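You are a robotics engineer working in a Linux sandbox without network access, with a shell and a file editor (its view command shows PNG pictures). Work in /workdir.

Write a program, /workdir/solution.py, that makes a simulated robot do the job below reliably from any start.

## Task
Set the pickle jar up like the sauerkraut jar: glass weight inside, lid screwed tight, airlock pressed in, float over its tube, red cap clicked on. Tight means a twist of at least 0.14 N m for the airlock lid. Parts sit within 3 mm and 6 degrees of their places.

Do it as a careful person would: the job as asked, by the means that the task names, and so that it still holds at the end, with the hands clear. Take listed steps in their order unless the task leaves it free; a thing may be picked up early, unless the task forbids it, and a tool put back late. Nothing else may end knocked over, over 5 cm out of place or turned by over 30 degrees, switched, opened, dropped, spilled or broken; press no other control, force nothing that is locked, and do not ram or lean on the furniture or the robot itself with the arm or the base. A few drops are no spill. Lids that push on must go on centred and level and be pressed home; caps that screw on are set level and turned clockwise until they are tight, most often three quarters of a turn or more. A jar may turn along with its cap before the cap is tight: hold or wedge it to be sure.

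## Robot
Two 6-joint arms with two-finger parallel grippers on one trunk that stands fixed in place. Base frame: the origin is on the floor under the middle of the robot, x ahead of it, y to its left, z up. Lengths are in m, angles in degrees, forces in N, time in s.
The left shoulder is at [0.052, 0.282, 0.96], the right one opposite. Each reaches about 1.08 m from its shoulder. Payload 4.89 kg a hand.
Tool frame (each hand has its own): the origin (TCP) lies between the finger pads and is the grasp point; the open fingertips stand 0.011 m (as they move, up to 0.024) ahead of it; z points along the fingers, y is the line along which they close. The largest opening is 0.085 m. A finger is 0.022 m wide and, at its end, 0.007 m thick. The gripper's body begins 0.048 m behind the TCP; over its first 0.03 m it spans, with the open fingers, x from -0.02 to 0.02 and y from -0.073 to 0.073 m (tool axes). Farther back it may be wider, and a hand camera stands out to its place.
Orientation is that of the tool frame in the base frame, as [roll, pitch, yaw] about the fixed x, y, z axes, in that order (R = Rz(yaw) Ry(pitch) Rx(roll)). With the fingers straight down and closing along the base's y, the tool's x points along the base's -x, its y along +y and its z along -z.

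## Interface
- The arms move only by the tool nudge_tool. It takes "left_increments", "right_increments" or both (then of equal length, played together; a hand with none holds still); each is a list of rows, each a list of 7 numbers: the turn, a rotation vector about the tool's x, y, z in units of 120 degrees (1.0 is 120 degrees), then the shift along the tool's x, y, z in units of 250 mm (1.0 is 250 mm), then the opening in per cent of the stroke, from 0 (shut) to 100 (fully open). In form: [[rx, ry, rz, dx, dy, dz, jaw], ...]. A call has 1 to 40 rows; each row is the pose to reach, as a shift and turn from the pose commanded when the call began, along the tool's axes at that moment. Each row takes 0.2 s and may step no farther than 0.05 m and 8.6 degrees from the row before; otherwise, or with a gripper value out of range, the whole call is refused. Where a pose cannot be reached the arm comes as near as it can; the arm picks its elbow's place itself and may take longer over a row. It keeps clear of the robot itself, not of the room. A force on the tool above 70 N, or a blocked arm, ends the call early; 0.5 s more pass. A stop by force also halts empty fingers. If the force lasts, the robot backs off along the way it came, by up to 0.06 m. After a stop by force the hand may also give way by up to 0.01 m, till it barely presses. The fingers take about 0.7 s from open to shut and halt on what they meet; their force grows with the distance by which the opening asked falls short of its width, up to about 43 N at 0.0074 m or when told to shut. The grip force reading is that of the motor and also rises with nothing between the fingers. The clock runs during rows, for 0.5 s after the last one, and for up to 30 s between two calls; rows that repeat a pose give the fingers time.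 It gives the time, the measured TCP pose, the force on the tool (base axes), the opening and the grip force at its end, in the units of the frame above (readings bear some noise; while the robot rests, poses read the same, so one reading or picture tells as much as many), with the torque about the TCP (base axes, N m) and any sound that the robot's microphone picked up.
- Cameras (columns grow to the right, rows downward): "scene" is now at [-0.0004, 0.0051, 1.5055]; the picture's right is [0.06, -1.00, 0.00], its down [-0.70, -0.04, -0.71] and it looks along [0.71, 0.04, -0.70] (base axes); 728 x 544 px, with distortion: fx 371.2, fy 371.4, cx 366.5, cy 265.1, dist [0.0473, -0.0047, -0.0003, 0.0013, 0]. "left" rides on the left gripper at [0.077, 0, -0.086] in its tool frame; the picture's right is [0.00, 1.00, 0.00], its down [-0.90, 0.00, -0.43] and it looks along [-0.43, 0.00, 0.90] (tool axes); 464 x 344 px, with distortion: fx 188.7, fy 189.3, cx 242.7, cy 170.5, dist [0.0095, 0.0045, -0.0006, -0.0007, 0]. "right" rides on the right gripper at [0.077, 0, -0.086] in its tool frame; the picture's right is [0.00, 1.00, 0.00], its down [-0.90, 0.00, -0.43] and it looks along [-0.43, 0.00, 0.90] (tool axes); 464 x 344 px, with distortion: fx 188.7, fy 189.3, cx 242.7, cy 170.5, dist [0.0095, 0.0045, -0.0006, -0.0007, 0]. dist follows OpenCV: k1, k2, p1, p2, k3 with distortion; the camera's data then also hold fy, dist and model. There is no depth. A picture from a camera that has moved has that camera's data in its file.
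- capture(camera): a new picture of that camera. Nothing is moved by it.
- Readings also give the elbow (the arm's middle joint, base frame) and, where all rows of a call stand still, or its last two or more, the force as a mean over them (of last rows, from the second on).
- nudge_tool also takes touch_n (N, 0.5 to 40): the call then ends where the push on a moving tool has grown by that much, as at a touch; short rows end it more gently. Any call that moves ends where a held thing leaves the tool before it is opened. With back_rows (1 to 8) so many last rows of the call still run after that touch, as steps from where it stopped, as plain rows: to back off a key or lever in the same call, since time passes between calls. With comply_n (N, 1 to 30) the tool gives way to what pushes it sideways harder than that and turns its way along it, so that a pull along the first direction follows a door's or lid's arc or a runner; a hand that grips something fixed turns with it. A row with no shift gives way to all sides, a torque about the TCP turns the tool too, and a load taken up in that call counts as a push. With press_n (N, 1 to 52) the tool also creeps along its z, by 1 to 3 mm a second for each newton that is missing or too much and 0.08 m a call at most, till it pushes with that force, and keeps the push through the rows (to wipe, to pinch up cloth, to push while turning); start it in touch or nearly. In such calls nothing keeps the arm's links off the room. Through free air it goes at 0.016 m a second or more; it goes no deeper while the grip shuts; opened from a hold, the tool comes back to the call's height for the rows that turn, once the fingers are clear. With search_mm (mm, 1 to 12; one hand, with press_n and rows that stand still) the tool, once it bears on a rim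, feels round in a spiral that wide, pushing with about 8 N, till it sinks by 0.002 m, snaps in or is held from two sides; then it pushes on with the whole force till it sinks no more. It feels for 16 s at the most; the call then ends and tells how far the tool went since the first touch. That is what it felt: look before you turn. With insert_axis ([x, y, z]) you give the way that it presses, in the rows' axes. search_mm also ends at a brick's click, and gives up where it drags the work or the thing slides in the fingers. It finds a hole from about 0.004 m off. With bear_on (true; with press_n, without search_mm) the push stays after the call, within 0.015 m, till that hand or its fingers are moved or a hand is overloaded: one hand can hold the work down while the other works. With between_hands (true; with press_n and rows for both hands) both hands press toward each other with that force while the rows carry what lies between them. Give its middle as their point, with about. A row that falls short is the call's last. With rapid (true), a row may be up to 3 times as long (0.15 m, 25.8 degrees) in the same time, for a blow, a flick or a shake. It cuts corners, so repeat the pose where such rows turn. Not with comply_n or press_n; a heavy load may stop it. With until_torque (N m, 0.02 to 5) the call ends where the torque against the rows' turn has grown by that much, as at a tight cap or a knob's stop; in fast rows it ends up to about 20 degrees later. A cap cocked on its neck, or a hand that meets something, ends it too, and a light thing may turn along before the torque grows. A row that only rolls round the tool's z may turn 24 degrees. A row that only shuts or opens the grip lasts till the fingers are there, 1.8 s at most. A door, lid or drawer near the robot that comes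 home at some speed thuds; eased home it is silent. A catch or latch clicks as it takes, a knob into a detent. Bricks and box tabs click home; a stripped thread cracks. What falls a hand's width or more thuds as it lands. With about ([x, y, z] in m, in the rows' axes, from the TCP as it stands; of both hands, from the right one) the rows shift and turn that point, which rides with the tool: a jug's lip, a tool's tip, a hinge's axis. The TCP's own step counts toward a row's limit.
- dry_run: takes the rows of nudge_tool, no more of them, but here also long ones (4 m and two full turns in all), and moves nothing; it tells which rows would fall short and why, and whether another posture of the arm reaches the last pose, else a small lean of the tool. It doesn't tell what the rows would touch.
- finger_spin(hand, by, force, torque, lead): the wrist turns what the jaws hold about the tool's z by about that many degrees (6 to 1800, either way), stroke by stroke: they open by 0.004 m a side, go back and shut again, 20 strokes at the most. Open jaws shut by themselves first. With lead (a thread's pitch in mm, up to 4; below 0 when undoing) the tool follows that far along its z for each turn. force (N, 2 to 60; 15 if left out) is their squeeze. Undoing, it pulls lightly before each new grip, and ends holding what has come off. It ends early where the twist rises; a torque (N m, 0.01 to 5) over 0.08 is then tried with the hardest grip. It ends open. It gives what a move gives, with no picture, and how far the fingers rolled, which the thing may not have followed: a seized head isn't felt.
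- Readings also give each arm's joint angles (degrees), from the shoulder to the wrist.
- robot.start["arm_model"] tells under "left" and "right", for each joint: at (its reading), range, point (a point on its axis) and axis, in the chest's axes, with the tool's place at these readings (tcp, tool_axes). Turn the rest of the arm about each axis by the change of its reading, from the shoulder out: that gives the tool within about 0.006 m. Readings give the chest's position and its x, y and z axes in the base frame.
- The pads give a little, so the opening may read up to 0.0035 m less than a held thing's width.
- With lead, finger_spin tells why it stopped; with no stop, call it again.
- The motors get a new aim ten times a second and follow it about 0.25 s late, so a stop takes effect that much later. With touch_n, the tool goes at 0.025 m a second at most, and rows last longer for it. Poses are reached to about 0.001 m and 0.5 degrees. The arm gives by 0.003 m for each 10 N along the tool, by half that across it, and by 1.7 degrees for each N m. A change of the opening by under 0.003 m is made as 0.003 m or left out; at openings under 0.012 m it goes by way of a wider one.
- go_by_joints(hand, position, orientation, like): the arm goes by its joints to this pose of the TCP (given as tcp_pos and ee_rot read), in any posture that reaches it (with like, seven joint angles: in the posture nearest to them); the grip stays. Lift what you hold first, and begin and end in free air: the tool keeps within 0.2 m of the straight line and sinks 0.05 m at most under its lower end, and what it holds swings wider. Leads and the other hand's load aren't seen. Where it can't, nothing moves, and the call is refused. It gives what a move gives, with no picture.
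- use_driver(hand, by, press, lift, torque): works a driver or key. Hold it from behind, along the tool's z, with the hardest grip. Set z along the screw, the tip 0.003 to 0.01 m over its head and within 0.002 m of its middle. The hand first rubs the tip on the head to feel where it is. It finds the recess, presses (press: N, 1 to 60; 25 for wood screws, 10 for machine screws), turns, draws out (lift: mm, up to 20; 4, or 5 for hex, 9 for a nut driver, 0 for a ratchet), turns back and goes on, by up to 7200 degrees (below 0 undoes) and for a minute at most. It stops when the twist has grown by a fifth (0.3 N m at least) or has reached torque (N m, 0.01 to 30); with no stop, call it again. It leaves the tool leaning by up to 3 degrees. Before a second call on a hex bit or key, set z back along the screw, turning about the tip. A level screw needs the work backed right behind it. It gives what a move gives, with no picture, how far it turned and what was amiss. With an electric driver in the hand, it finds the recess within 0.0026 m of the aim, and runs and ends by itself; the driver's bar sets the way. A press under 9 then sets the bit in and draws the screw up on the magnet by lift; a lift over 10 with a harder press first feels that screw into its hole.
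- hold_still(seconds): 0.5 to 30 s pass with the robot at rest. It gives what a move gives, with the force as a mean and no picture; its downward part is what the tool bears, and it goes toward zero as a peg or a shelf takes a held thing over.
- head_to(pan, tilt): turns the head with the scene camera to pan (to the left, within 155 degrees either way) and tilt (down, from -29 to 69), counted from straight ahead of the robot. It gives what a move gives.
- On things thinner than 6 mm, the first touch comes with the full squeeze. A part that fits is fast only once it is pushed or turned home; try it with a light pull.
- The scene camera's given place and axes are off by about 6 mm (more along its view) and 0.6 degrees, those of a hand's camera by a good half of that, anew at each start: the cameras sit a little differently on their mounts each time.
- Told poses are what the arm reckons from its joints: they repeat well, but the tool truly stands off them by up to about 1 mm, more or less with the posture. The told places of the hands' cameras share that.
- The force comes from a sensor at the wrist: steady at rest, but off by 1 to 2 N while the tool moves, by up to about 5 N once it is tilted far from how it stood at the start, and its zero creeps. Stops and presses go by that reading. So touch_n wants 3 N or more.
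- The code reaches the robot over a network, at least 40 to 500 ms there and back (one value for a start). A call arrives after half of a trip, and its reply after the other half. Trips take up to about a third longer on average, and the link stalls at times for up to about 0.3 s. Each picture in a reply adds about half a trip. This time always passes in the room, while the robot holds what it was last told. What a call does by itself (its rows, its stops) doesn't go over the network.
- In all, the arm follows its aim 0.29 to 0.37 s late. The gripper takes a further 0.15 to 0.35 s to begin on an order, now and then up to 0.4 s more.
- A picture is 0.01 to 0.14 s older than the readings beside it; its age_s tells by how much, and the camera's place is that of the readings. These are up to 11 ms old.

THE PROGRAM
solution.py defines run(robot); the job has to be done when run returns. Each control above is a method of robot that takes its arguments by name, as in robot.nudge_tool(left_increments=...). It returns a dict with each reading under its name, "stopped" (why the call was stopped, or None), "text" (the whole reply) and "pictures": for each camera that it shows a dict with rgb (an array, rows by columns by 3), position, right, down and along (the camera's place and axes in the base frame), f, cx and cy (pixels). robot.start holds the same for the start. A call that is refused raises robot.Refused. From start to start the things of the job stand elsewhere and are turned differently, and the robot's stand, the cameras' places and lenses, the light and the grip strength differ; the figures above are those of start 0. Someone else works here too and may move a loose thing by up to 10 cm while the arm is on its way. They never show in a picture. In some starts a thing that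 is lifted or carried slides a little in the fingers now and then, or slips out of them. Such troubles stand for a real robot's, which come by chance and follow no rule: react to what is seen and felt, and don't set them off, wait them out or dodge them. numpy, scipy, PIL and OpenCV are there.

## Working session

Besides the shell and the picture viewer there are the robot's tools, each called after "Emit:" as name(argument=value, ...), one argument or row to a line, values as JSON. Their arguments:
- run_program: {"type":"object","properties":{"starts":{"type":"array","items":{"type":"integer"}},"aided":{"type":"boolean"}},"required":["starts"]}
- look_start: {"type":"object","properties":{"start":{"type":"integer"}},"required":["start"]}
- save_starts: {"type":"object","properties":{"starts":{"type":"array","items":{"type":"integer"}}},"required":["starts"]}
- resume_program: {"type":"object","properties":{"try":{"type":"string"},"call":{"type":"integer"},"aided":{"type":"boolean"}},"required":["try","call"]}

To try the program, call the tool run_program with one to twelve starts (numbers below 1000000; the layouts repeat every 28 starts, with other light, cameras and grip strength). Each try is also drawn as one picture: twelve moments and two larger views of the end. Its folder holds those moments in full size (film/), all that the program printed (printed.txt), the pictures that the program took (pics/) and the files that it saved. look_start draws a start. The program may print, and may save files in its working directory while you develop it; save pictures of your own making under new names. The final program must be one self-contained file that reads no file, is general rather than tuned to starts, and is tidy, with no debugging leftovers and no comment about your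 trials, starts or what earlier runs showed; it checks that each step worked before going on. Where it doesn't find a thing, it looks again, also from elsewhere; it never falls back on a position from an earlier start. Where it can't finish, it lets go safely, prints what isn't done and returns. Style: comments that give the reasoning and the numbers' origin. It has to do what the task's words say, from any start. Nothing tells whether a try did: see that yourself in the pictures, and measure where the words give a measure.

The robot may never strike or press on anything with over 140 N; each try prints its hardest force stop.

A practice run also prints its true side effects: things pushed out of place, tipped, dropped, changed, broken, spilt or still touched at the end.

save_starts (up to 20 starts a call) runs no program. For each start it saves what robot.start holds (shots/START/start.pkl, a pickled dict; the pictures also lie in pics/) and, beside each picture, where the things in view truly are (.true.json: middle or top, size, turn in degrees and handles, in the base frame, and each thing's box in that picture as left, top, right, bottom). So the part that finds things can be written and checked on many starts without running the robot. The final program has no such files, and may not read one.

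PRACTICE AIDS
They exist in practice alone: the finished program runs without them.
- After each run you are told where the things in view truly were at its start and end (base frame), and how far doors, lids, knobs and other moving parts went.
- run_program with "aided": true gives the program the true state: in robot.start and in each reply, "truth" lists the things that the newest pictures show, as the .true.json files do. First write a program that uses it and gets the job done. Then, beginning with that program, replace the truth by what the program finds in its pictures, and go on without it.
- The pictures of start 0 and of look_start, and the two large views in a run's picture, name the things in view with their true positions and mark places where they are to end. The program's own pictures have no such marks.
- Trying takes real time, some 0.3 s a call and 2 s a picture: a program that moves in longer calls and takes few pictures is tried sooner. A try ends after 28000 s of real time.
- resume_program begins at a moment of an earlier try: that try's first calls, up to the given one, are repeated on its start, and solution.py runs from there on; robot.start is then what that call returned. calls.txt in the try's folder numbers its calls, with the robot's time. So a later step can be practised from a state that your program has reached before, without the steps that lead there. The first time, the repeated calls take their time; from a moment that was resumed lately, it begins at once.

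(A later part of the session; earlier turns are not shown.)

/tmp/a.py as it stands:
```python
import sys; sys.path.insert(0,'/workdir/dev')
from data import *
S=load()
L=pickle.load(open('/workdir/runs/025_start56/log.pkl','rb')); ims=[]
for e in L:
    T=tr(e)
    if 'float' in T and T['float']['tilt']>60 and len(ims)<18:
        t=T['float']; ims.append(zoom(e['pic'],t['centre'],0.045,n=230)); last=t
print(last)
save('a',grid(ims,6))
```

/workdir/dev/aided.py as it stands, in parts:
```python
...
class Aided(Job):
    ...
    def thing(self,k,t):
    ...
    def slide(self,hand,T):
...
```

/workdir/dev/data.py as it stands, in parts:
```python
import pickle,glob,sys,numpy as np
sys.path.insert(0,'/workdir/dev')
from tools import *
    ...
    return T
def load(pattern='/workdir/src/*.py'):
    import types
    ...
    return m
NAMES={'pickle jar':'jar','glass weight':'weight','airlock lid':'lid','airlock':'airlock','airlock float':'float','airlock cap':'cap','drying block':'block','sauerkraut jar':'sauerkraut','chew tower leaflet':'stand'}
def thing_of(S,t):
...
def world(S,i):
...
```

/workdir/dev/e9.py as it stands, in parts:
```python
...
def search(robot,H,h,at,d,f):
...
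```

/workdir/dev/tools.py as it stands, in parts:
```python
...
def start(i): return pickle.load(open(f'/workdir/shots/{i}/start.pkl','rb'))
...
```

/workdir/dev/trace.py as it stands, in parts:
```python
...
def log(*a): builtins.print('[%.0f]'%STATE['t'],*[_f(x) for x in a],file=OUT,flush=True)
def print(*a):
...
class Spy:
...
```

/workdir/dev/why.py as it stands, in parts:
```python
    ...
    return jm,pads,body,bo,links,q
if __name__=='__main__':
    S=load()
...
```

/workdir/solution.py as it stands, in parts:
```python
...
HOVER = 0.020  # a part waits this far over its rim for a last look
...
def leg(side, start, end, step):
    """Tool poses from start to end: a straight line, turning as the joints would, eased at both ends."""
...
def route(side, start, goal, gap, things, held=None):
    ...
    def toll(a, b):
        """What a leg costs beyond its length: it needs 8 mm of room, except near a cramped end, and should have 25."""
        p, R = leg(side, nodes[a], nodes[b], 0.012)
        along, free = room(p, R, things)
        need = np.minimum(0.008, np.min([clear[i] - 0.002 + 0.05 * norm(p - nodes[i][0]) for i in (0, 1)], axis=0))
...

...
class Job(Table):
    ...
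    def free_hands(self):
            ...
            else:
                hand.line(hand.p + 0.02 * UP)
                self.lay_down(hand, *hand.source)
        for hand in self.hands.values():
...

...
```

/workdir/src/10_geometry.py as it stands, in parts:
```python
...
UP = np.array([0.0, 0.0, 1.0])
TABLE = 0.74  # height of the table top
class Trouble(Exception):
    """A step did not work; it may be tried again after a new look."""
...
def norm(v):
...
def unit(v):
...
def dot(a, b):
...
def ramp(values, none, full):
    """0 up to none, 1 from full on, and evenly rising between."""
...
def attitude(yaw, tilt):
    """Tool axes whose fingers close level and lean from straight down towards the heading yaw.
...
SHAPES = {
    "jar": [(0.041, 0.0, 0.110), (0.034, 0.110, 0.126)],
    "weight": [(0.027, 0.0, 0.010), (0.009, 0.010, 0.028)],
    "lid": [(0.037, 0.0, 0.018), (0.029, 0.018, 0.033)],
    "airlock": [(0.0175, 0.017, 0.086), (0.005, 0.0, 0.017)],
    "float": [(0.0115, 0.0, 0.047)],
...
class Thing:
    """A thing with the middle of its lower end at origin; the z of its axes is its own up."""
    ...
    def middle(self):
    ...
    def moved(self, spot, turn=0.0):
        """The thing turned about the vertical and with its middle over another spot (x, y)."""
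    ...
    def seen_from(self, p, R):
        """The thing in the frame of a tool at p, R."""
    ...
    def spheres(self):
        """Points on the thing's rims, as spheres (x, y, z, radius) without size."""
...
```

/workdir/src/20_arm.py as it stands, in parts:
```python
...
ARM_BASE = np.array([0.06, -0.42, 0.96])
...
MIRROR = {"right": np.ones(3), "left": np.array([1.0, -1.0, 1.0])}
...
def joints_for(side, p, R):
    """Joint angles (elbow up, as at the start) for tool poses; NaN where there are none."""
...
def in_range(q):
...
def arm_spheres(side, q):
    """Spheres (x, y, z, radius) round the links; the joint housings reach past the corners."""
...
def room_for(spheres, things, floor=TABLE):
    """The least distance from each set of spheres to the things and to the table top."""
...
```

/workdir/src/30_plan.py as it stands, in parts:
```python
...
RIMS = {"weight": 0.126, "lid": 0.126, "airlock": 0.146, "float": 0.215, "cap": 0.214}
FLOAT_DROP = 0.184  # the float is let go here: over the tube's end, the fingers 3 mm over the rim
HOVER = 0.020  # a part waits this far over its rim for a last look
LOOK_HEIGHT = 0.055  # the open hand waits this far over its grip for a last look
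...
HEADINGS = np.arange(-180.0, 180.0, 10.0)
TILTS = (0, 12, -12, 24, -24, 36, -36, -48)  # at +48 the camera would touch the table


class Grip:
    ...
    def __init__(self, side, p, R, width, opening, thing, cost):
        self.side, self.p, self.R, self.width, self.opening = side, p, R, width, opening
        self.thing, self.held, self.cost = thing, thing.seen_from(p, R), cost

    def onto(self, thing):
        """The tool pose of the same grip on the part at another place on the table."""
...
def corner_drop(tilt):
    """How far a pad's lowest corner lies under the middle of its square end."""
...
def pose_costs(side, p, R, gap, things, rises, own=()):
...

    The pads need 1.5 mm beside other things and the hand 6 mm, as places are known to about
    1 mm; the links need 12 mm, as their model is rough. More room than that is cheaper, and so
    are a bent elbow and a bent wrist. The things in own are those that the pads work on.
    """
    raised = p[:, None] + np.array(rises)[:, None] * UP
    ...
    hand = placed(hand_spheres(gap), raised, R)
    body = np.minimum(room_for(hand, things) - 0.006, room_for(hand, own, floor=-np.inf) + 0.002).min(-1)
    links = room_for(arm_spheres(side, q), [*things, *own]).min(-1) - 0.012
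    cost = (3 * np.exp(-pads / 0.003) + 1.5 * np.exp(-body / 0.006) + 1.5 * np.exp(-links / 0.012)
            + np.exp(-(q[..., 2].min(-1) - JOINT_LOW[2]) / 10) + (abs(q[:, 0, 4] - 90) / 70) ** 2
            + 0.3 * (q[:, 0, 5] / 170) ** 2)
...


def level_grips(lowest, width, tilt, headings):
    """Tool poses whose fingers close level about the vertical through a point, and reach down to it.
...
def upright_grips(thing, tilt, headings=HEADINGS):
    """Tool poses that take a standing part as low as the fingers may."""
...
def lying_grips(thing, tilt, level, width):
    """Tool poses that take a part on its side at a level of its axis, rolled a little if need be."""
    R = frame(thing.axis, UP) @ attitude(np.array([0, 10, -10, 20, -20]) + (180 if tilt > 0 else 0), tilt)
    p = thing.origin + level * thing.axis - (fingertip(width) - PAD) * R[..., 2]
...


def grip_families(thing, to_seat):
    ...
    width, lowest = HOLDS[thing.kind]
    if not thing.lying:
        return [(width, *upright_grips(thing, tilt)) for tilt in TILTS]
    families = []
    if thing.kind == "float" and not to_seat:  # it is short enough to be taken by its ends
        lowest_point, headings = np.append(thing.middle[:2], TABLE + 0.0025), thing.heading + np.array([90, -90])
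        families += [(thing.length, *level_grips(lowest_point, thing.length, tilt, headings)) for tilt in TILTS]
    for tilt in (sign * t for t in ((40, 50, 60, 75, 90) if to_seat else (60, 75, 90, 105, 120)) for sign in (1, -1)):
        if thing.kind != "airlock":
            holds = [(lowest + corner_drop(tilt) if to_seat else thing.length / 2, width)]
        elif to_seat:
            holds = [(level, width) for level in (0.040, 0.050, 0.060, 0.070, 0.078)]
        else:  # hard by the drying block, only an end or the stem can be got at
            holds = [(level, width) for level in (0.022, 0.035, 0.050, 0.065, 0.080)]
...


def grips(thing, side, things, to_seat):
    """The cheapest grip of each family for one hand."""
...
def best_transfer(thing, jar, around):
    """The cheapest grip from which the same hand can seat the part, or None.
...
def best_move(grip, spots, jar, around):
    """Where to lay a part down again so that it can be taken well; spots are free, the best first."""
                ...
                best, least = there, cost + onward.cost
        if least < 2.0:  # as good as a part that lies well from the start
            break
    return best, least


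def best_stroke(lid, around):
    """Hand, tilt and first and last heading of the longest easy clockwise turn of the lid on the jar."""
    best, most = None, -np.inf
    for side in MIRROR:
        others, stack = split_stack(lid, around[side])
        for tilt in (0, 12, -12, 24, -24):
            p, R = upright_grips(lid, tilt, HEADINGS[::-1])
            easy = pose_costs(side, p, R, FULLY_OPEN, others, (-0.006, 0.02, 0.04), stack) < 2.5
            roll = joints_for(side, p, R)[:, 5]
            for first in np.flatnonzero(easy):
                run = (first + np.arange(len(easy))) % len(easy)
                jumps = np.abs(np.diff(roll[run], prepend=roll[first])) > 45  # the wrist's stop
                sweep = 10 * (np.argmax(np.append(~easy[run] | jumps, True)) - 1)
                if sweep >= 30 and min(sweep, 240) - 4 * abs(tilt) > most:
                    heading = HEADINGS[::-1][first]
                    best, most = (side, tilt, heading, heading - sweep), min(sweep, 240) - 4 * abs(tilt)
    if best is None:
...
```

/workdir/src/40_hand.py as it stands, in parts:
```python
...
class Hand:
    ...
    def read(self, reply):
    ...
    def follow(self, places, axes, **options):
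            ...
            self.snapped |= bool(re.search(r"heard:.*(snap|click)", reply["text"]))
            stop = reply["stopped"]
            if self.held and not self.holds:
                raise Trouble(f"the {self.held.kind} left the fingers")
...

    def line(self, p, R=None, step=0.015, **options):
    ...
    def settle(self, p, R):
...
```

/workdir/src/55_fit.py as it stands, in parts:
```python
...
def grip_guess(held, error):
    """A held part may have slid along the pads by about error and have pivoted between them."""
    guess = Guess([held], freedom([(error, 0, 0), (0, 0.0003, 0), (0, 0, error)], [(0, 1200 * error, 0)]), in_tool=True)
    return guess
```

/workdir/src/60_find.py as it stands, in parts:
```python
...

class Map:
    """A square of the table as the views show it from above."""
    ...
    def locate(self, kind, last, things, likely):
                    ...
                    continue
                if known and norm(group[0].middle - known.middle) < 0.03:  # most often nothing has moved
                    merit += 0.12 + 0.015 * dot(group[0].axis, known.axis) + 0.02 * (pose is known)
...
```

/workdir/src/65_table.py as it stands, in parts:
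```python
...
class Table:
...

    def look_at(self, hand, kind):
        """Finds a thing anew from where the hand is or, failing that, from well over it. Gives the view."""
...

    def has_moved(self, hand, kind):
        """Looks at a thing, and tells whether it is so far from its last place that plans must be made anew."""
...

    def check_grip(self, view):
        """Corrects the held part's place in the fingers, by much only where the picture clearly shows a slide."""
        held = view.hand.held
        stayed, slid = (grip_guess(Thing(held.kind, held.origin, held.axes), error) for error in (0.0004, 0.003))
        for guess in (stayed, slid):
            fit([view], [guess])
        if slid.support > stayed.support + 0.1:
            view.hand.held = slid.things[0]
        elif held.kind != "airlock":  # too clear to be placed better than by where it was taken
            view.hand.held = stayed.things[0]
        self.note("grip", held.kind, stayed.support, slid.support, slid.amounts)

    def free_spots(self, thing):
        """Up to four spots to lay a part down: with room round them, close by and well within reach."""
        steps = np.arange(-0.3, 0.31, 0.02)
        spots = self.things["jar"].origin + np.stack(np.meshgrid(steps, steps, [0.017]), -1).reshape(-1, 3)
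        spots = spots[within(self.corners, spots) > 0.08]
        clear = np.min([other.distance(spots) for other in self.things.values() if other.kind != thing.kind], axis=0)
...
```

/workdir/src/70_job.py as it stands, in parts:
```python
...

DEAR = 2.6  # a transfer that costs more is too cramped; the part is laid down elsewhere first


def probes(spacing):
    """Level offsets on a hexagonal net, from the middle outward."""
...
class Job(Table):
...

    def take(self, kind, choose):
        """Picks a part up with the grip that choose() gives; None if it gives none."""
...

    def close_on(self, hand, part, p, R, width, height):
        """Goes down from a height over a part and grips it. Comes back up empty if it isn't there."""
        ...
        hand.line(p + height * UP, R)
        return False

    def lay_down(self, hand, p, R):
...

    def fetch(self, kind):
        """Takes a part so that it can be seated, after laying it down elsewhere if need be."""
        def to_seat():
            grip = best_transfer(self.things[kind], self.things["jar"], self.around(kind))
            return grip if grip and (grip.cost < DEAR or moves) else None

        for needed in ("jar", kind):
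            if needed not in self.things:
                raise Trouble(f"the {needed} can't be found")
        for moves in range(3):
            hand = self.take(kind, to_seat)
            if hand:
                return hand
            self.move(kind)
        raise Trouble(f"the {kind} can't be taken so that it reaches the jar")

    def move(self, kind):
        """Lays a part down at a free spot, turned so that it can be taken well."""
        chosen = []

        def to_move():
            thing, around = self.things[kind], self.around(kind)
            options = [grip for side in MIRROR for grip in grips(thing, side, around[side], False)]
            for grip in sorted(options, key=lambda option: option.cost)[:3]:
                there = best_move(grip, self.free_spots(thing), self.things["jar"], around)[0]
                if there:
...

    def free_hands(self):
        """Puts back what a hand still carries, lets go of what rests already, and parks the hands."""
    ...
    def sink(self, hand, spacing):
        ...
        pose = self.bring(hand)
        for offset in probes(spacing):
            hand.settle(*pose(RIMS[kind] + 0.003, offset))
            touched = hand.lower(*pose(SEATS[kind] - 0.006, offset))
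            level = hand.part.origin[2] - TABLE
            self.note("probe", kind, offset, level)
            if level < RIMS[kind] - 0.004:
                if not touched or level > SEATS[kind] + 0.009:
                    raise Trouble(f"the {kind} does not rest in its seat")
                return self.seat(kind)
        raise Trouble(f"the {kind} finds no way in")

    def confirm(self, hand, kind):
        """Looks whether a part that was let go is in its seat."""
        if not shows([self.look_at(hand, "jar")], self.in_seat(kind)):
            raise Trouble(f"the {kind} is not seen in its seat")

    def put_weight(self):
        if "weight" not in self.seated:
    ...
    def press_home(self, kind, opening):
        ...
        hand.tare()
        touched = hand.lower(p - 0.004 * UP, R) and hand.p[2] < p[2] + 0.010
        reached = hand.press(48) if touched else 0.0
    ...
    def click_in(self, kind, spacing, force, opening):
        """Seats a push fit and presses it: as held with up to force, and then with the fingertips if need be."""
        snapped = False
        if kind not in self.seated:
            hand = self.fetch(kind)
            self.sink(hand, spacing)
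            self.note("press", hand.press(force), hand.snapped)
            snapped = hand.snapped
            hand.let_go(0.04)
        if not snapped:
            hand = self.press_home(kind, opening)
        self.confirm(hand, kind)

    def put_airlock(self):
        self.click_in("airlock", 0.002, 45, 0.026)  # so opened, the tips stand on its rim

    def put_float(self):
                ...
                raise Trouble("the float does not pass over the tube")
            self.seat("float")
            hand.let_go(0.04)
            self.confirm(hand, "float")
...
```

View /workdir/v/a.png

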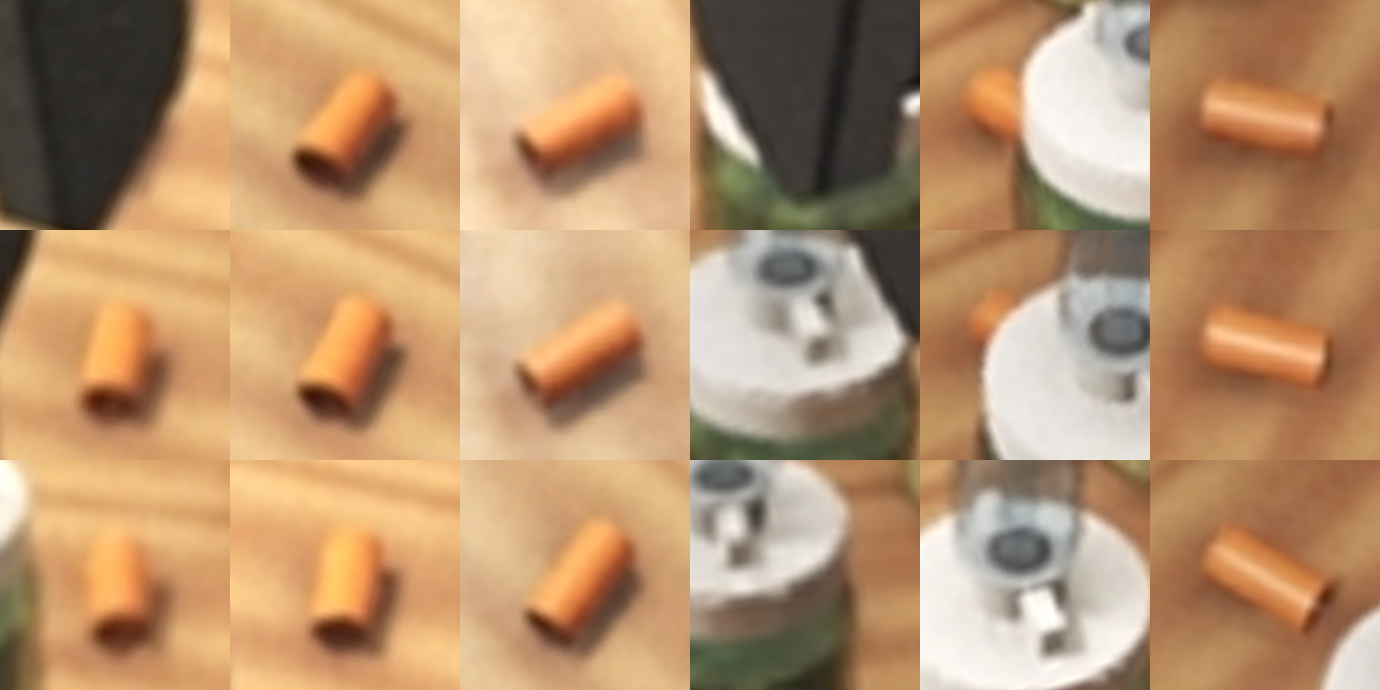

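```bash
cd /workdir && cp -r src /tmp/src_026 && python3 - <<'E'
import re
def sub(f,a,b,n=1):
    s=open(f).read(); assert s.count(a)>=1,(f,a); open(f,'w').write(s.replace(a,b) if n==0 else s.replace(a,b,n))
P='src/30_plan.py'
sub(P,'''    The pads need 1.5 mm beside other things and the hand 6 mm, as places are known to about
    1 mm; the links need 12 mm, as their model is rough. More room than that is cheaper, and so
    are a bent elbow and a bent wrist. The things in own are those that the pads work on.
''','''    The pads need 1.5 mm beside other things and the rest of hand and arm 3 mm, as places are known
    to about 1 mm. More room than that is much cheaper, the more so the rougher the model is, and
    so are a bent elbow and a bent wrist. The things in own are those that the pads work on.
''')
sub(P,'''    body = np.minimum(room_for(hand, things) - 0.006, room_for(hand, own, floor=-np.inf) + 0.002).min(-1)
    links = room_for(arm_spheres(side, q), [*things, *own]).min(-1) - 0.012
    cost = (3 * np.exp(-pads / 0.003) + 1.5 * np.exp(-body / 0.006) + 1.5 * np.exp(-links / 0.012)
''','''    body = np.minimum(room_for(hand, things) - 0.003, room_for(hand, own, floor=-np.inf) + 0.005).min(-1)
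    links = room_for(arm_spheres(side, q), [*things, *own]).min(-1) - 0.003
    cost = (3 * np.exp(-pads / 0.003) + 2.5 * np.exp(-body / 0.006) + 3.2 * np.exp(-links / 0.012)
''')
sub(P,'''    if not thing.lying:
        return [(width, *upright_grips(thing, tilt)) for tilt in TILTS]
    families = []
    if thing.kind == "float" and not to_seat:  # it is short enough to be taken by its ends
        lowest_point, headings = np.append(thing.middle[:2], TABLE + 0.0025), thing.heading + np.array([90, -90])
        families += [(thing.length, *level_grips(lowest_point, thing.length, tilt, headings)) for tilt in TILTS]
    for tilt in (sign * t for t in ((40, 50, 60, 75, 90) if to_seat else (60, 75, 90, 105, 120)) for sign in (1, -1)):
        if thing.kind != "airlock":
            holds = [(lowest + corner_drop(tilt) if to_seat else thing.length / 2, width)]
        elif to_seat:
            holds = [(level, width) for level in (0.040, 0.050, 0.060, 0.070, 0.078)]
        else:''','''    # A part is only moved from where it is hard to get at, which takes a finer search.
    tilts, headings = (TILTS, HEADINGS) if to_seat else (range(-60, 43, 6), np.arange(-180.0, 180.0, 4.0))
    if not thing.lying:
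        return [(width, *upright_grips(thing, tilt, headings)) for tilt in tilts]
    families = []
    if thing.kind == "float" and not to_seat:  # it is short enough to be taken by its ends
        lowest_point, across = np.append(thing.middle[:2], TABLE + 0.0025), thing.heading + np.array([90, -90])
        families += [(thing.length, *level_grips(lowest_point, thing.length, tilt, across)) for tilt in tilts]
    for tilt in (sign * t for t in ((40, 50, 60, 75, 90) if to_seat else range(42, 139, 8)) for sign in (1, -1)):
        if thing.kind == "float":
            holds = [(level, width) for level in ([lowest + corner_drop(tilt)] if to_seat else (0.007, 0.0235, 0.040))]
        elif to_seat:
            holds = [(level, width) for level in (0.040, 0.050, 0.060, 0.070, 0.078)]
        else:''')
sub(P,'np.array([0, 10, -10, 20, -20])','np.array([0, 7, -7, 14, -14, 21, -21, 28, -28])')
sub(P,'''        self.thing, self.held, self.cost = thing, thing.seen_from(p, R), cost
''','''        self.thing, self.held, self.cost = thing, thing.seen_from(p, R), cost
        self.stopover = None  # where the part is to be laid down, if it can't go straight to the jar
''')
sub(P,'''TILTS = (0, 12, -12, 24, -24, 36, -36, -48)  # at +48 the camera would touch the table
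''','''TILTS = (0, 12, -12, 24, -24, 36, -36, -48)  # at +48 the camera would touch the table
DEAR = 2.6  # a transfer that costs more is cramped; an easy one costs about 1
''')
sub(P,'''        if least < 2.0:  # as good as a part that lies well from the start
            break
    return best, least
''','''        if least < 2.0:  # as good as a part that lies well from the start
            break
    return best


def best_grip(thing, jar, spots, around):
    """The grip that takes a part to the jar or, where that is much more cramped, to one of the spots first."""
    direct = best_transfer(thing, jar, around)
    if direct and direct.cost < DEAR:
        return direct
    options = [grip for side in MIRROR for grip in grips(thing, side, around[side], False)]
    for grip in sorted(options, key=lambda option: option.cost)[:4]:
        if direct and direct.cost < grip.cost + 1.2:
            break
        grip.stopover = best_move(grip, spots, jar, around)
        if grip.stopover:
            return grip
    if not direct:
        raise Trouble(f"there is no way to get at the {thing.kind}")
    return direct
''')
E
cat > dev/t_fallen.py <<'E'
import sys,time; sys.path.insert(0,'/workdir/dev')
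from data import *
from multiprocessing import Pool
S=load(); MODE=sys.argv[1]
def one(i):
    W=world(S,i); rng=np.random.default_rng(i); out=[]; J=S.Job.__new__(S.Job)
    sk=W['sauerkraut'].origin; A=W['stand'].axes
    J.corners=np.array([(sk+A@[x,y,0])[:2] for x,y in ((-.41,-.12),(.35,-.12),(.35,1),(-.41,1))])
    order=list(S.SEATS)
    for k in order:
        J.things={q:t for q,t in W.items() if q not in order[:order.index(k)+1]}; J.seated=[]
        for q in order[:order.index(k)]: J.seat(q)
        n=0
        while n<(3 if k in('float','airlock') and MODE=='fall' else 2):
            if MODE=='fall':
                spot=W[k].middle+rng.random()*(W['jar'].origin-W[k].middle)+np.r_[rng.normal(size=2)*0.05,0]
                th=list(S.poses_on_table(k))[-1][0].moved(spot,rng.random()*360 if k in('float','airlock') else 0)
            else:
                a=rng.random()*6.283; spot=W[k].middle+rng.uniform(.05,.1)*np.array([np.cos(a),np.sin(a),0]); th=W[k].moved(spot)
            if S.room_for(th.spheres(),J.things.values(),-9)<(0.001 if MODE=='fall' else 0.015) or S.within(J.corners,spot)<0.03: continue
            n+=1; J.things[k]=th; t0=time.process_time()
            try: g=S.best_grip(th,J.things['jar'],J.free_spots(th),J.around(k)); r='move' if g.stopover else 'dear' if g.cost>S.DEAR else 'direct'
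            except S.Trouble: r='NONE'
            d={q:round(float(S.room_for(th.spheres(),[t],-9)),3) for q,t in J.things.items() if q!=k}; near=min(d,key=d.get)
            out.append((i,k,r,near,d[near],time.process_time()-t0,{q:(t.origin,t.axes) for q,t in J.things.items()})); del J.things[k]
    return out
if __name__=='__main__':
    R=sum(Pool(2).map(one,range(28)),[]); pickle.dump(R,open(f'/tmp/F_{MODE}.pkl','wb'))
    for k in S.SEATS:
        print(k,{r:sum(x[1:3]==(k,r) for x in R) for r in('direct','move','dear','NONE')},'cpu %.1f'%max(x[5] for x in R if x[1]==k),[(x[0],x[3],x[4],x[6][k][0][:2].round(2).tolist()) for x in R if x[1:3]==(k,'NONE')])
E
time python3 dev/t_fallen.py fall; time python3 dev/t_fallen.py moved
```

```text
weight {'direct': 52, 'move': 2, 'dear': 0, 'NONE': 2} cpu 1.7 [(2, 'stand', 0.121, [1.08, 0.23]), (16, 'jar', 0.041, [1.0, 0.23])]
lid {'direct': 55, 'move': 0, 'dear': 0, 'NONE': 1} cpu 0.6 [(23, 'jar', 0.015, [0.98, 0.09])]
airlock {'direct': 46, 'move': 36, 'dear': 1, 'NONE': 1} cpu 16.6 [(23, 'jar', 0.009, [0.99, 0.04])]
float {'direct': 44, 'move': 37, 'dear': 0, 'NONE': 3} cpu 4.2 [(2, 'jar', 0.005, [0.93, 0.15]), (3, 'sauerkraut', 0.013, [0.99, 0.05]), (15, 'jar', 0.005, [0.74, 0.19])]
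cap {'direct': 54, 'move': 1, 'dear': 1, 'NONE': 0} cpu 1.5 []
weight {'direct': 52, 'move': 2, 'dear': 1, 'NONE': 1} cpu 0.7 [(1, 'stand', 0.019, [1.06, 0.18])]
lid {'direct': 54, 'move': 0, 'dear': 1, 'NONE': 1} cpu 1.2 [(22, 'sauerkraut', 0.076, [1.1, 0.17])]
airlock {'direct': 48, 'move': 8, 'dear': 0, 'NONE': 0} cpu 10.5 []
float {'direct': 56, 'move': 0, 'dear': 0, 'NONE': 0} cpu 0.6 []
cap {'direct': 56, 'move': 0, 'dear': 0, 'NONE': 0} cpu 0.6 []
real	4m49.400s
user	9m21.958s
sys	0m0.376s

real	1m56.100s
user	3m22.525s
sys	0m0.288s
```

```bash
cd /workdir && cat > dev/ed.py <<'E'
def sub(f,a,b,n=1):
    f=f if '/' in f else [g for g in __import__('glob').glob('/workdir/src/*.py') if f in g][0]
    s=open(f).read(); assert s.count(a)>=1,(f,a); open(f,'w').write(s.replace(a,b) if n==0 else s.replace(a,b,n))
def between(f,a,b,new):
    "replaces from a up to (not including) b"
    f=f if '/' in f else [g for g in __import__('glob').glob('/workdir/src/*.py') if f in g][0]
    s=open(f).read(); i=s.index(a); j=s.index(b,i) if b else len(s); open(f,'w').write(s[:i]+new+s[j:])
E
python3 - <<'E'
import sys; sys.path.insert(0,'dev')
from ed import *
between('hand','''            stop = reply["stopped"]
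''','''        return False
''','''            stop = reply["stopped"] or ""
            if "left the tool" in stop:  # said, too, of a part that the fingertips only pressed on
                self.read(self.robot.hold_still(seconds=1))
                stop, count = "", np.argmin(norm(places[:count] - self.p))
            if self.held and not self.holds:
                raise Trouble(f"the {self.held.kind} left the fingers")
            if "asked" in stop:
                return True
            if stop or "out of reach" in reply["text"]:
                raise Trouble(stop or f"the {self.side} arm fell short")
            places, axes = places[count:], axes[count:]
''')
# float direction
sub('find','''class Map:''','''def hollowness(views, thing, others):
    """From -1 to 1, how much it looks as if a lying float's open end were at its origin.

    The open end shows a hole with under 0.4 of the wall's brightness, the closed one over 0.6.
    """
    radius, total, weights = SHAPES["float"][0][0], 0.0, 0.3
    for view in views:
        for level, sign in ((0.0, 1), (thing.length, -1)):
            end = thing.origin + level * thing.axis
            pixels = view.pixels(np.array([[end + 0.2 * radius * UP, thing.middle + radius * UP]]))
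            if sample(view.past([hull(other) for other in others]), pixels).min() > 0.99:
                face, wall = sample(view.rgb[..., 0], pixels)[0]
                weight = ramp(-sign * dot(unit(view.camera.origin - end), thing.axis), 0.2, 0.5)
                total, weights = total + sign * weight * (2 * ramp(face / (wall + 1), 0.65, 0.35) - 1), weights + weight
    return total / weights


class Map:''')
sub('find','''                if known and norm(group[0].middle''','''                if kind == "float" and pose.lying:
                    merit += 0.1 * hollowness(self.views, group[0], things)
                if known and norm(group[0].middle''')
between('table','''    def look_at(self, hand, kind):''','''    def has_moved(''','''    def overlook(self, hand, kind):
        """Looks at a thing from well over it, so that it stands against the table."""
        spot, base = self.things[kind].middle, ARM_BASE * MIRROR[hand.side]
        outward = unit((spot - base) * [1, 1, 0])
        R = attitude(math.degrees(math.atan2(outward[1], outward[0])), 12)
        places = [np.append((spot - back * outward)[:2], SURVEY_HEIGHT - 0.05) for back in (0.06, 0.12, 0.18, 0.24)]
        p = next((p for p in places if in_range(joints_for(hand.side, p, R))), places[-1])
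        hand.travel(p, R, self.around()[hand.side])
        return hand.look()

    def look_at(self, hand, kind, also=lambda view: True):
        """Finds a thing anew in a view that passes a further test: from where the hand is, else from over it."""
        for look in (hand.look, lambda: self.overlook(hand, kind)):
            view = look()
            if self.find_again(view, kind) and also(view):
                return
        raise Trouble(f"the {kind} is not seen as it should be")

''')
between('table','''    def check_grip(self, view):''','''    def free_spots(''','''    def check_grip(self, view):
        """Corrects the held part's place in the fingers, by much only where the picture shows a slide.

        Lid and cap show wide, sharp rims. The others are slim or clear, and their outlines fit
        nearly as well some mm off, so a slide has to fit much better to be believed.
        """
        held = view.hand.held
        stayed, slid = (grip_guess(Thing(held.kind, held.origin, held.axes), error) for error in (0.0004, 0.003))
        for guess in (stayed, slid):
            fit([view], [guess])
        if slid.support > stayed.support + (0.04 if held.kind in ("lid", "cap") else 0.15):
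            view.hand.held = slid.things[0]
        elif held.kind != "airlock":  # too clear to be placed better than by where it was taken
            view.hand.held = stayed.things[0]
        self.note("grip", held.kind, stayed.support, slid.support, slid.amounts)

''')
sub('fit','''    guess = Guess([held], freedom([(error, 0, 0), (0, 0.0003, 0), (0, 0, error)], [(0, 1200 * error, 0)]), in_tool=True)
    return guess
''','''    return Guess([held], freedom([(error, 0, 0), (0, 0.0003, 0), (0, 0, error)], [(0, 1200 * error, 0)]), in_tool=True)
''')
sub('job','''DEAR = 2.6  # a transfer that costs more is too cramped; the part is laid down elsewhere first


''','')
between('job','''    def take(self, kind, choose):''','''    def close_on(''','''    def fetch(self, kind):
        """Takes a part so that it can be seated, after laying it down elsewhere if need be. Gives the hand."""
        for needed in ("jar", kind):
            if needed not in self.things:
                raise Trouble(f"the {needed} can't be found")
        for _ in range(8):
            part = self.things[kind]
            grip = best_grip(part, self.things["jar"], self.free_spots(part), self.around(kind))
            hand = self.turn_to(grip.side)
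            hand.opening = grip.opening
            hand.travel(grip.p + LOOK_HEIGHT * UP, grip.R, self.around()[grip.side])
            if self.has_moved(hand, kind):
                continue
            if not self.close_on(hand, self.things[kind], *grip.onto(self.things[kind]), grip.width, LOOK_HEIGHT):
                self.look_at(hand, kind)
                continue
            del self.things[kind]
            hand.line(hand.p + 0.03 * UP, step=0.008)
            if not grip.stopover:
                return hand
            self.lay_down(hand, *grip.onto(grip.stopover))
            self.look_at(hand, kind)
        raise Trouble(f"the {kind} can't be caught")

''')
between('job','''    def fetch(self, kind):
        """Takes a part so that it can be seated, after laying it down elsewhere if need be."""''','''    def free_hands(''','')
between('job','''        for offset in probes(spacing):''','''    def put_weight(''','''        for offset in probes(spacing):
            hand.settle(*pose(RIMS[kind] + 0.003, offset))
            touched = hand.lower(*pose(RESTS[kind] - 0.010, offset))
            level = hand.part.origin[2] - TABLE
            self.note("probe", kind, offset, level)
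            if level < (RIMS[kind] + RESTS[kind]) / 2:
                if not touched or level > RESTS[kind] + 0.009:
                    raise Trouble(f"the {kind} does not rest in its seat")
                return self.seat(kind)
        raise Trouble(f"the {kind} finds no way in")

    def confirm(self, hand, kind):
        """Looks whether a part that was let go is in its seat."""
        self.look_at(hand, "jar", lambda view: shows([view], self.in_seat(kind)))

''')
sub('plan','''FLOAT_DROP =''','''# Height at which each comes to rest in its seat, before it is screwed or pressed home.
RESTS = {"weight": 0.094, "lid": 0.117, "airlock": 0.130, "cap": 0.206}
FLOAT_DROP =''')
sub('job','''touched = hand.lower(p - 0.004 * UP, R) and hand.p[2] < p[2] + 0.010''','''touched = hand.lower(p - 0.010 * UP, R) and abs(hand.p[2] - p[2]) < 0.006''')
between('job','''        snapped = False
        if kind not in self.seated:''','''    def put_airlock(''','''        if kind not in self.seated:
            hand = self.fetch(kind)
            self.sink(hand, spacing)
            self.note("press", hand.press(force), hand.snapped)
            snapped = hand.snapped
            hand.let_go(0.04)
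            if snapped:
                return
        hand = self.press_home(kind, opening)
        if not hand.snapped:  # it may have been home before
            self.confirm(hand, kind)

''')
sub('job','''            self.seat("float")
            hand.let_go(0.04)''','''            # Nothing is felt when all is well, so only a look shows that the jar is still under it.
            if self.has_moved(hand, "jar"):
                raise Trouble("the jar is no longer under the float")
            self.seat("float")
            hand.let_go(0.04)''')
E
sed -n '/def put_float/,/def put_cap/p' src/70_job.py
```

```text
    def put_float(self):
        if "float" not in self.seated:
            hand = self.fetch("float")
            pose = self.bring(hand)
            hand.settle(*pose(RIMS["float"] + 0.003))
            if hand.lower(*pose(FLOAT_DROP)):
                if hand.part.origin[2] - TABLE < RIMS["float"] - 0.01:  # its closed end has met the tube
                    hand.line(*pose(RIMS["float"] + HOVER))
                    self.lay_down(hand, *hand.source)
                    if self.things["float"].lying:
                        self.things["float"] = end_for_end(self.things["float"])
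                raise Trouble("the float does not pass over the tube")
            # Nothing is felt when all is well, so only a look shows that the jar is still under it.
            if self.has_moved(hand, "jar"):
                raise Trouble("the jar is no longer under the float")
            self.seat("float")
            hand.let_go(0.04)
            self.confirm(hand, "float")

    def put_cap(self):
```

```bash
cd /workdir && python3 - <<'E'
import sys; sys.path.insert(0,'dev')
from ed import *
sub('plan','''        p, R = leg(side, nodes[a], nodes[b], 0.012)
        along, free''','''        if a == 0 and clear[0] < 0.001 and (nodes[b][1] is not start[1] or norm((nodes[b][0] - start[0])[:2]) > 0):
            return np.inf  # out of a seat, the only way is straight up
        p, R = leg(side, nodes[a], nodes[b], 0.012)
        along, free''')
sub('job','''                hand.line(hand.p + 0.02 * UP)
                self.lay_down(hand, *hand.source)''','''                self.lay_down(hand, *hand.source)''')
sub('job','''                    hand.line(*pose(RIMS["float"] + HOVER))
''','')
E
cat > dev/faults.py <<'E'

# ---- development only: lets parts fall on purpose, to practise the recovery
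_get=Spy.__getattr__
def _faulty(s,n):
    f=_get(s,n)
    if n!='nudge_tool': return f
    if 'plan' not in STATE:
        rng=np.random.default_rng(int(abs(sum(s.start['left_tcp_pos'])+3*sum(s.start['right_tcp_pos']))*1e5))
        STATE['plan']={k:int(rng.integers(3,26)) for k in FAULTS if rng.random()<FAULTS[k]}; log('FAULTS',STATE['plan'])
    def g(**k):
        key=[q for q in k if q.endswith('increments')][0]; h=STATE['job'].hands[key.split('_')[0]]; rows=k[key]; plan=STATE['plan']
        if not(h.held and h.held.kind in plan and len(k)==1 and h.held.kind not in STATE['job'].seated and np.abs(np.array(rows)[:,:6]).max()>0.02): return f(**k)
        kind=h.held.kind; n=plan[kind]; plan[kind]-=len(rows)
        if plan[kind]>=0: return f(**k)
        del plan[kind]
        rows=[list(rows[min(i,len(rows)-1)]) for i in range(min(n+5,40))]
        for r in rows[n:]: r[6]=min(100,100*(h.width+0.011)/0.085)
        rep=f(**{key:rows}); log('DROPPED',kind,np.array(rep[h.side+'_tcp_pos']).round(2))
        rep=dict(f(**{key:[[0]*7]*4})); rep['stopped']='the held thing left the tool'
        return rep
    return g
Spy.__getattr__=_faulty
E
(cat src/*.py dev/trace.py dev/faults.py; echo "FAULTS=dict(weight=.3,lid=.3,airlock=.4,float=.9,cap=.6)") > solution.py; python3 -c "import ast;ast.parse(open('solution.py').read())"
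```

```text
(no output)
```

Emit:
run_program(
  starts=[70,71,72,73,74,75,76,77,78,79,80,81],
  aided=true,
)

```text
start 70: the program ran to its end; ended at 1046 s after 490 calls; force stops 0; side effects: none; picture: runs/027_start70/film.png
truly, at the start (base frame, m): pickle jar middle [0.882, 0.063, 0.803], turned -174.0 degrees; glass weight middle [0.643, 0.033, 0.754], turned -48.0 degrees; airlock float middle [0.747, 0.066, 0.763], turned 156.0 degrees; airlock lid middle [0.796, 0.232, 0.757], turned 141.0 degrees; airlock middle [0.837, -0.116, 0.757], turned -164.0 degrees; airlock cap middle [0.881, -0.038, 0.746], turned 46.0 degrees; chew tower leaflet middle [0.881, 0.53, 0.873], turned 90.0 degrees
truly, at the end (base frame, m): pickle jar middle [0.882, 0.063, 0.803], turned -178.0 degrees; glass weight middle [0.882, 0.063, 0.848], turned -40.0 degrees; airlock float middle [0.806, 0.081, 0.763], turned 58.0 degrees; airlock lid middle [0.882, 0.063, 0.869], turned 14.0 degrees; airlock middle [0.882, 0.063, 0.911], turned -169.0 degrees; airlock cap middle [0.881, -0.038, 0.746], turned 46.0 degrees
Setting the weight: the weight left the fingers.
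Setting the float: the float left the fingers.
Setting the float: the float does not pass over the tube.
Setting the float: the float does not pass over the tube.
Setting the float: the float does not pass over the tube.
Setting the float: the float does not pass over the tube.
Not done: float over its tube, red cap clicked on.

start 71: the program ran to its end; ended at 1166 s after 520 calls; force stops 0; side effects: none; picture: runs/027_start71/film.png
truly, at the start (base frame, m): pickle jar middle [0.7, 0.135, 0.803], turned 175.0 degrees; glass weight middle [0.728, 0.029, 0.754], turned 112.0 degrees; airlock float middle [0.625, -0.034, 0.763], turned 38.0 degrees; airlock lid middle [0.578, 0.191, 0.757], turned 23.0 degrees; airlock middle [0.752, -0.081, 0.757], turned -8.0 degrees; airlock cap middle [0.605, -0.137, 0.746], turned 40.0 degrees; drying block middle [0.725, -0.134, 0.754], turned -105.0 degrees
truly, at the end (base frame, m): pickle jar middle [0.712, 0.125, 0.803], turned 102.0 degrees; glass weight middle [0.71, 0.126, 0.848], turned 48.0 degrees; airlock float middle [0.712, 0.123, 0.913], turned 97.0 degrees; airlock lid middle [0.712, 0.125, 0.869], turned -137.0 degrees; airlock middle [0.712, 0.125, 0.911], turned -140.0 degrees; airlock cap middle [0.201, -0.058, 0.052], turned 172.0 degrees
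Setting the float: the float left the fingers.
Setting the cap: the cap left the fingers.
Setting the cap: the cap can't be found.
Setting the cap: the cap can't be found.
Setting the cap: the cap can't be found.
Setting the cap: the cap can't be found.
Not done: red cap clicked on.

start 72: the program ran to its end; ended at 655 s after 292 calls; force stops 0; side effects: none; picture: runs/027_start72/film.png
truly, at the start (base frame, m): pickle jar middle [0.918, 0.162, 0.803], turned -22.0 degrees; glass weight middle [0.911, 0.293, 0.754], turned -20.0 degrees; airlock float middle [0.79, 0.112, 0.763], turned 170.0 degrees; airlock lid middle [0.665, 0.128, 0.757], turned -13.0 degrees; airlock middle [0.68, -0.072, 0.757], turned -143.0 degrees; airlock cap middle [0.775, 0.257, 0.746], turned -111.0 degrees
truly, at the end (base frame, m): pickle jar middle [0.919, 0.162, 0.803], turned -29.0 degrees; glass weight middle [0.919, 0.162, 0.848], turned -27.0 degrees; airlock float middle [1.112, 0.246, 0.751], turned 113.0 degrees; airlock lid middle [0.919, 0.162, 0.869], turned -85.0 degrees; airlock middle [0.919, 0.162, 0.911], turned -150.0 degrees; airlock cap middle [0.775, 0.257, 0.746], turned -111.0 degrees
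Setting the float: the float left the fingers.
Setting the float: there is no way to get at the float.
Setting the float: there is no way to get at the float.
Setting the float: there is no way to get at the float.
Setting the float: there is no way to get at the float.
Not done: float over its tube, red cap clicked on.

start 73: the program ran to its end; ended at 705 s after 341 calls; force stops 0; side effects: none; picture: runs/027_start73/film.png
truly, at the start (base frame, m): pickle jar middle [0.676, 0.331, 0.803], turned 57.0 degrees; glass weight middle [0.898, 0.18, 0.754], turned 159.0 degrees; airlock float middle [0.916, 0.099, 0.763], turned 151.0 degrees; airlock lid middle [0.653, -0.066, 0.757], turned 19.0 degrees; airlock middle [0.824, 0.012, 0.757], turned 6.0 degrees; airlock cap middle [0.694, 0.103, 0.746], turned 103.0 degrees; drying block middle [0.79, -0.05, 0.754], turned -90.0 degrees; chew tower leaflet middle [0.881, 0.53, 0.873], turned 90.0 degrees
truly, at the end (base frame, m): pickle jar middle [0.681, 0.331, 0.803], turned 37.0 degrees; glass weight middle [0.682, 0.331, 0.848], turned 146.0 degrees; airlock float middle [0.916, 0.099, 0.763], turned 151.0 degrees; airlock lid middle [0.681, 0.331, 0.869], turned -60.0 degrees; airlock middle [0.797, 0.174, 0.758], turned -39.0 degrees; airlock cap middle [0.694, 0.103, 0.746], turned 103.0 degrees
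Setting the weight: the weight left the fingers.
Setting the airlock: the airlock left the fingers.
Setting the airlock: the airlock does not go home.
Setting the airlock: the airlock does not go home.
Setting the airlock: the airlock does not go home.
Setting the airlock: the airlock does not go home.
Not done: airlock pressed in, float over its tube, red cap clicked on.

start 74: the program ran to its end; ended at 1235 s after 543 calls; force stops 0; side effects: none; picture: runs/027_start74/film.png
truly, at the start (base frame, m): pickle jar middle [0.896, 0.295, 0.803], turned 23.0 degrees; glass weight middle [0.953, 0.152, 0.754], turned 92.0 degrees; airlock float middle [0.759, 0.098, 0.763], turned 164.0 degrees; airlock lid middle [0.759, 0.196, 0.757], turned 60.0 degrees; airlock middle [0.81, 0.335, 0.757], turned 158.0 degrees; airlock cap middle [0.813, 0.105, 0.746], turned -167.0 degrees
truly, at the end (base frame, m): pickle jar middle [0.913, 0.291, 0.803], turned -40.0 degrees; glass weight middle [0.914, 0.29, 0.848], turned 40.0 degrees; airlock float middle [0.808, 0.3, 0.763], turned -158.0 degrees; airlock lid middle [0.913, 0.291, 0.869], turned -63.0 degrees; airlock middle [0.913, 0.291, 0.911], turned -99.0 degrees; airlock cap middle [0.813, 0.105, 0.746], turned -167.0 degrees
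Setting the airlock: the airlock left the fingers.
Setting the airlock: the airlock left the fingers.
Setting the float: the float left the fingers.
Setting the float: the float does not pass over the tube.
Setting the float: the float does not pass over the tube.
Setting the float: the float does not pass over the tube.
Setting the float: the float does not pass over the tube.
Not done: float over its tube, red cap clicked on.

start 75: the program ran to its end; ended at 1279 s after 782 calls; force stops 0; side effects: none; picture: runs/027_start75/film.png
truly, at the start (base frame, m): pickle jar middle [0.698, 0.123, 0.803], turned -109.0 degrees; glass weight middle [0.777, 0.241, 0.754], turned -161.0 degrees; airlock float middle [0.814, 0.136, 0.763], turned 107.0 degrees; airlock lid middle [0.667, 0.345, 0.757], turned 165.0 degrees; airlock middle [0.794, -0.044, 0.757], turned 9.0 degrees; airlock cap middle [0.683, 0.243, 0.746], turned -34.0 degrees; chew tower leaflet middle [0.831, 0.58, 0.873], turned 90.0 degrees; drying block middle [0.816, 0.021, 0.754], turned -107.0 degrees
truly, at the end (base frame, m): 
Setting the lid: the lid left the fingers.
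Setting the lid: the lid finds no way in.
Setting the lid: the lid finds no way in.
Setting the lid: the lid won't line up with the jar.
Setting the lid: the lid finds no way in.
Not done: lid screwed tight, airlock pressed in, float over its tube, red cap clicked on.

start 76: the program ran to its end; ended at 1297 s after 868 calls; force stops 0; side effects: none; picture: runs/027_start76/film.png
truly, at the start (base frame, m): pickle jar middle [0.678, -0.062, 0.803], turned -21.0 degrees; glass weight middle [0.904, 0.031, 0.754], turned 50.0 degrees; airlock float middle [0.832, 0.085, 0.763], turned 175.0 degrees; airlock lid middle [0.678, 0.174, 0.757], turned -21.0 degrees; airlock middle [0.798, -0.182, 0.757], turned -79.0 degrees; airlock cap middle [0.609, -0.157, 0.746], turned 94.0 degrees; drying block middle [0.736, -0.187, 0.754], turned -90.0 degrees; chew tower leaflet middle [0.881, 0.43, 0.873], turned 90.0 degrees
truly, at the end (base frame, m): pickle jar middle [0.679, -0.062, 0.803], turned -21.0 degrees; glass weight middle [0.681, -0.062, 0.848], turned 20.0 degrees; airlock float middle [0.832, 0.085, 0.763], turned 175.0 degrees; airlock lid middle [0.949, -0.007, 0.757], turned -43.0 degrees; airlock middle [0.8, -0.189, 0.758], turned -177.0 degrees; airlock cap middle [0.609, -0.157, 0.746], turned 94.0 degrees
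Setting the lid: the lid left the fingers.
Setting the lid: the lid finds no way in.
Setting the lid: the lid finds no way in.
Setting the lid: the lid finds no way in.
Setting the lid: the lid finds no way in.
Not done: lid screwed tight, airlock pressed in, float over its tube, red cap clicked on.

start 77: the program ran to its end; ended at 1007 s after 465 calls; force stops 0; side effects: none; picture: runs/027_start77/film.png
truly, at the start (base frame, m): pickle jar middle [0.728, 0.165, 0.803], turned 97.0 degrees; glass weight middle [1.023, 0.193, 0.754], turned -6.0 degrees; airlock float middle [0.835, 0.069, 0.763], turned -179.0 degrees; airlock lid middle [0.769, 0.292, 0.757], turned 0.0 degrees; airlock middle [0.872, 0.146, 0.757], turned 21.0 degrees; airlock cap middle [0.959, 0.069, 0.746], turned 152.0 degrees; drying block middle [0.89, -0.05, 0.754], turned -90.0 degrees
truly, at the end (base frame, m): pickle jar middle [0.727, 0.164, 0.803], turned 83.0 degrees; glass weight middle [0.726, 0.164, 0.848], turned -20.0 degrees; airlock float middle [0.768, 0.03, 0.751], turned 111.0 degrees; airlock lid middle [0.727, 0.164, 0.869], turned -126.0 degrees; airlock middle [0.727, 0.164, 0.911], turned -170.0 degrees; airlock cap middle [0.959, 0.069, 0.746], turned 152.0 degrees
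Setting the float: the float left the fingers.
Setting the float: the float does not pass over the tube.
Setting the float: the float does not pass over the tube.
Setting the float: the float does not pass over the tube.
Setting the float: the float does not pass over the tube.
Not done: float over its tube, red cap clicked on.

start 78: the program ran to its end; ended at 1331 s after 524 calls; force stops 0; side effects: none; picture: runs/027_start78/film.png
truly, at the start (base frame, m): pickle jar middle [0.796, 0.106, 0.803], turned -93.0 degrees; glass weight middle [0.841, 0.198, 0.754], turned -170.0 degrees; airlock float middle [0.82, 0.276, 0.763], turned 152.0 degrees; airlock lid middle [1.026, 0.149, 0.757], turned -2.0 degrees; airlock middle [0.707, -0.004, 0.757], turned -153.0 degrees; airlock cap middle [0.976, 0.012, 0.746], turned 141.0 degrees; drying block middle [0.89, 0.0, 0.754], turned -90.0 degrees
truly, at the end (base frame, m): pickle jar middle [0.796, 0.105, 0.803], turned -95.0 degrees; glass weight middle [0.796, 0.104, 0.848], turned -158.0 degrees; airlock float middle [0.789, 0.261, 0.751], turned 81.0 degrees; airlock lid middle [0.796, 0.105, 0.869], turned -75.0 degrees; airlock middle [0.796, 0.105, 0.911], turned 165.0 degrees; airlock cap middle [0.976, 0.012, 0.746], turned 141.0 degrees
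Setting the airlock: the airlock left the fingers.
Setting the float: the float left the fingers.
Setting the float: the float left the fingers.
Setting the float: the float does not pass over the tube.
Setting the float: the float does not pass over the tube.
Setting the float: the float does not pass over the tube.
Not done: float over its tube, red cap clicked on.

start 79: the program ran to its end; ended at 735 s after 391 calls; force stops 0; side effects: none; picture: runs/027_start79/film.png
truly, at the start (base frame, m): pickle jar middle [0.887, 0.104, 0.803], turned 120.0 degrees; glass weight middle [0.869, 0.26, 0.754], turned 113.0 degrees; airlock float middle [0.71, -0.002, 0.763], turned -125.0 degrees; airlock lid middle [0.754, 0.215, 0.757], turned 29.0 degrees; airlock middle [0.876, -0.041, 0.757], turned -119.0 degrees; airlock cap middle [0.788, -0.102, 0.746], turned -22.0 degrees
truly, at the end (base frame, m): pickle jar middle [0.897, 0.103, 0.803], turned 94.0 degrees; glass weight middle [0.897, 0.103, 0.848], turned 70.0 degrees; airlock float middle [0.895, 0.102, 0.913], turned -38.0 degrees; airlock lid middle [0.897, 0.103, 0.869], turned -79.0 degrees; airlock middle [0.897, 0.103, 0.911], turned 179.0 degrees; airlock cap middle [0.897, 0.103, 0.951], turned -11.0 degrees
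Setting the weight: the weight left the fingers.
Setting the float: the float left the fingers.
The pickle jar is set up.

start 80: the program ran to its end; ended at 1887 s after 1083 calls; force stops 0; side effects: none; picture: runs/027_start80/film.png
truly, at the start (base frame, m): pickle jar middle [0.723, -0.058, 0.803], turned -138.0 degrees; glass weight middle [0.841, 0.106, 0.754], turned -111.0 degrees; airlock float middle [0.833, 0.267, 0.763], turned 69.0 degrees; airlock lid middle [0.687, 0.104, 0.757], turned -77.0 degrees; airlock middle [0.884, -0.021, 0.757], turned -2.0 degrees; airlock cap middle [0.844, 0.202, 0.746], turned 42.0 degrees
truly, at the end (base frame, m): pickle jar middle [0.733, -0.064, 0.803], turned -170.0 degrees; glass weight middle [0.733, -0.064, 0.848], turned -162.0 degrees; airlock float middle [0.736, -0.065, 0.913], turned -143.0 degrees; airlock lid middle [0.733, -0.064, 0.869], turned 153.0 degrees; airlock middle [0.733, -0.064, 0.911], turned 162.0 degrees; airlock cap middle [0.783, 0.205, 0.746], turned -115.0 degrees
Setting the float: the float left the fingers.
Setting the cap: the cap left the fingers.
Setting the cap: the cap finds no way in.
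Setting the cap: the cap finds no way in.
Setting the cap: the cap finds no way in.
Setting the cap: the cap finds no way in.
Not done: red cap clicked on.

start 81: the program ran to its end; ended at 637 s after 322 calls; force stops 0; side effects: none; picture: runs/027_start81/film.png
truly, at the start (base frame, m): pickle jar middle [0.788, 0.231, 0.803], turned -29.0 degrees; glass weight middle [0.917, 0.068, 0.754], turned 90.0 degrees; airlock float middle [0.75, -0.112, 0.763], turned 49.0 degrees; airlock lid middle [0.814, 0.1, 0.757], turned -112.0 degrees; airlock middle [0.772, -0.023, 0.757], turned -104.0 degrees; airlock cap middle [0.81, -0.095, 0.746], turned 93.0 degrees
truly, at the end (base frame, m): pickle jar middle [0.789, 0.233, 0.803], turned -48.0 degrees; glass weight middle [0.79, 0.232, 0.848], turned 90.0 degrees; airlock float middle [0.79, 0.234, 0.913], turned 78.0 degrees; airlock lid middle [0.789, 0.233, 0.869], turned 170.0 degrees; airlock middle [0.789, 0.233, 0.911], turned 177.0 degrees; airlock cap middle [0.789, 0.233, 0.951], turned 92.0 degrees
Setting the airlock: the airlock left the fingers.
Setting the cap: the cap left the fingers.
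The pickle jar is set up.
```

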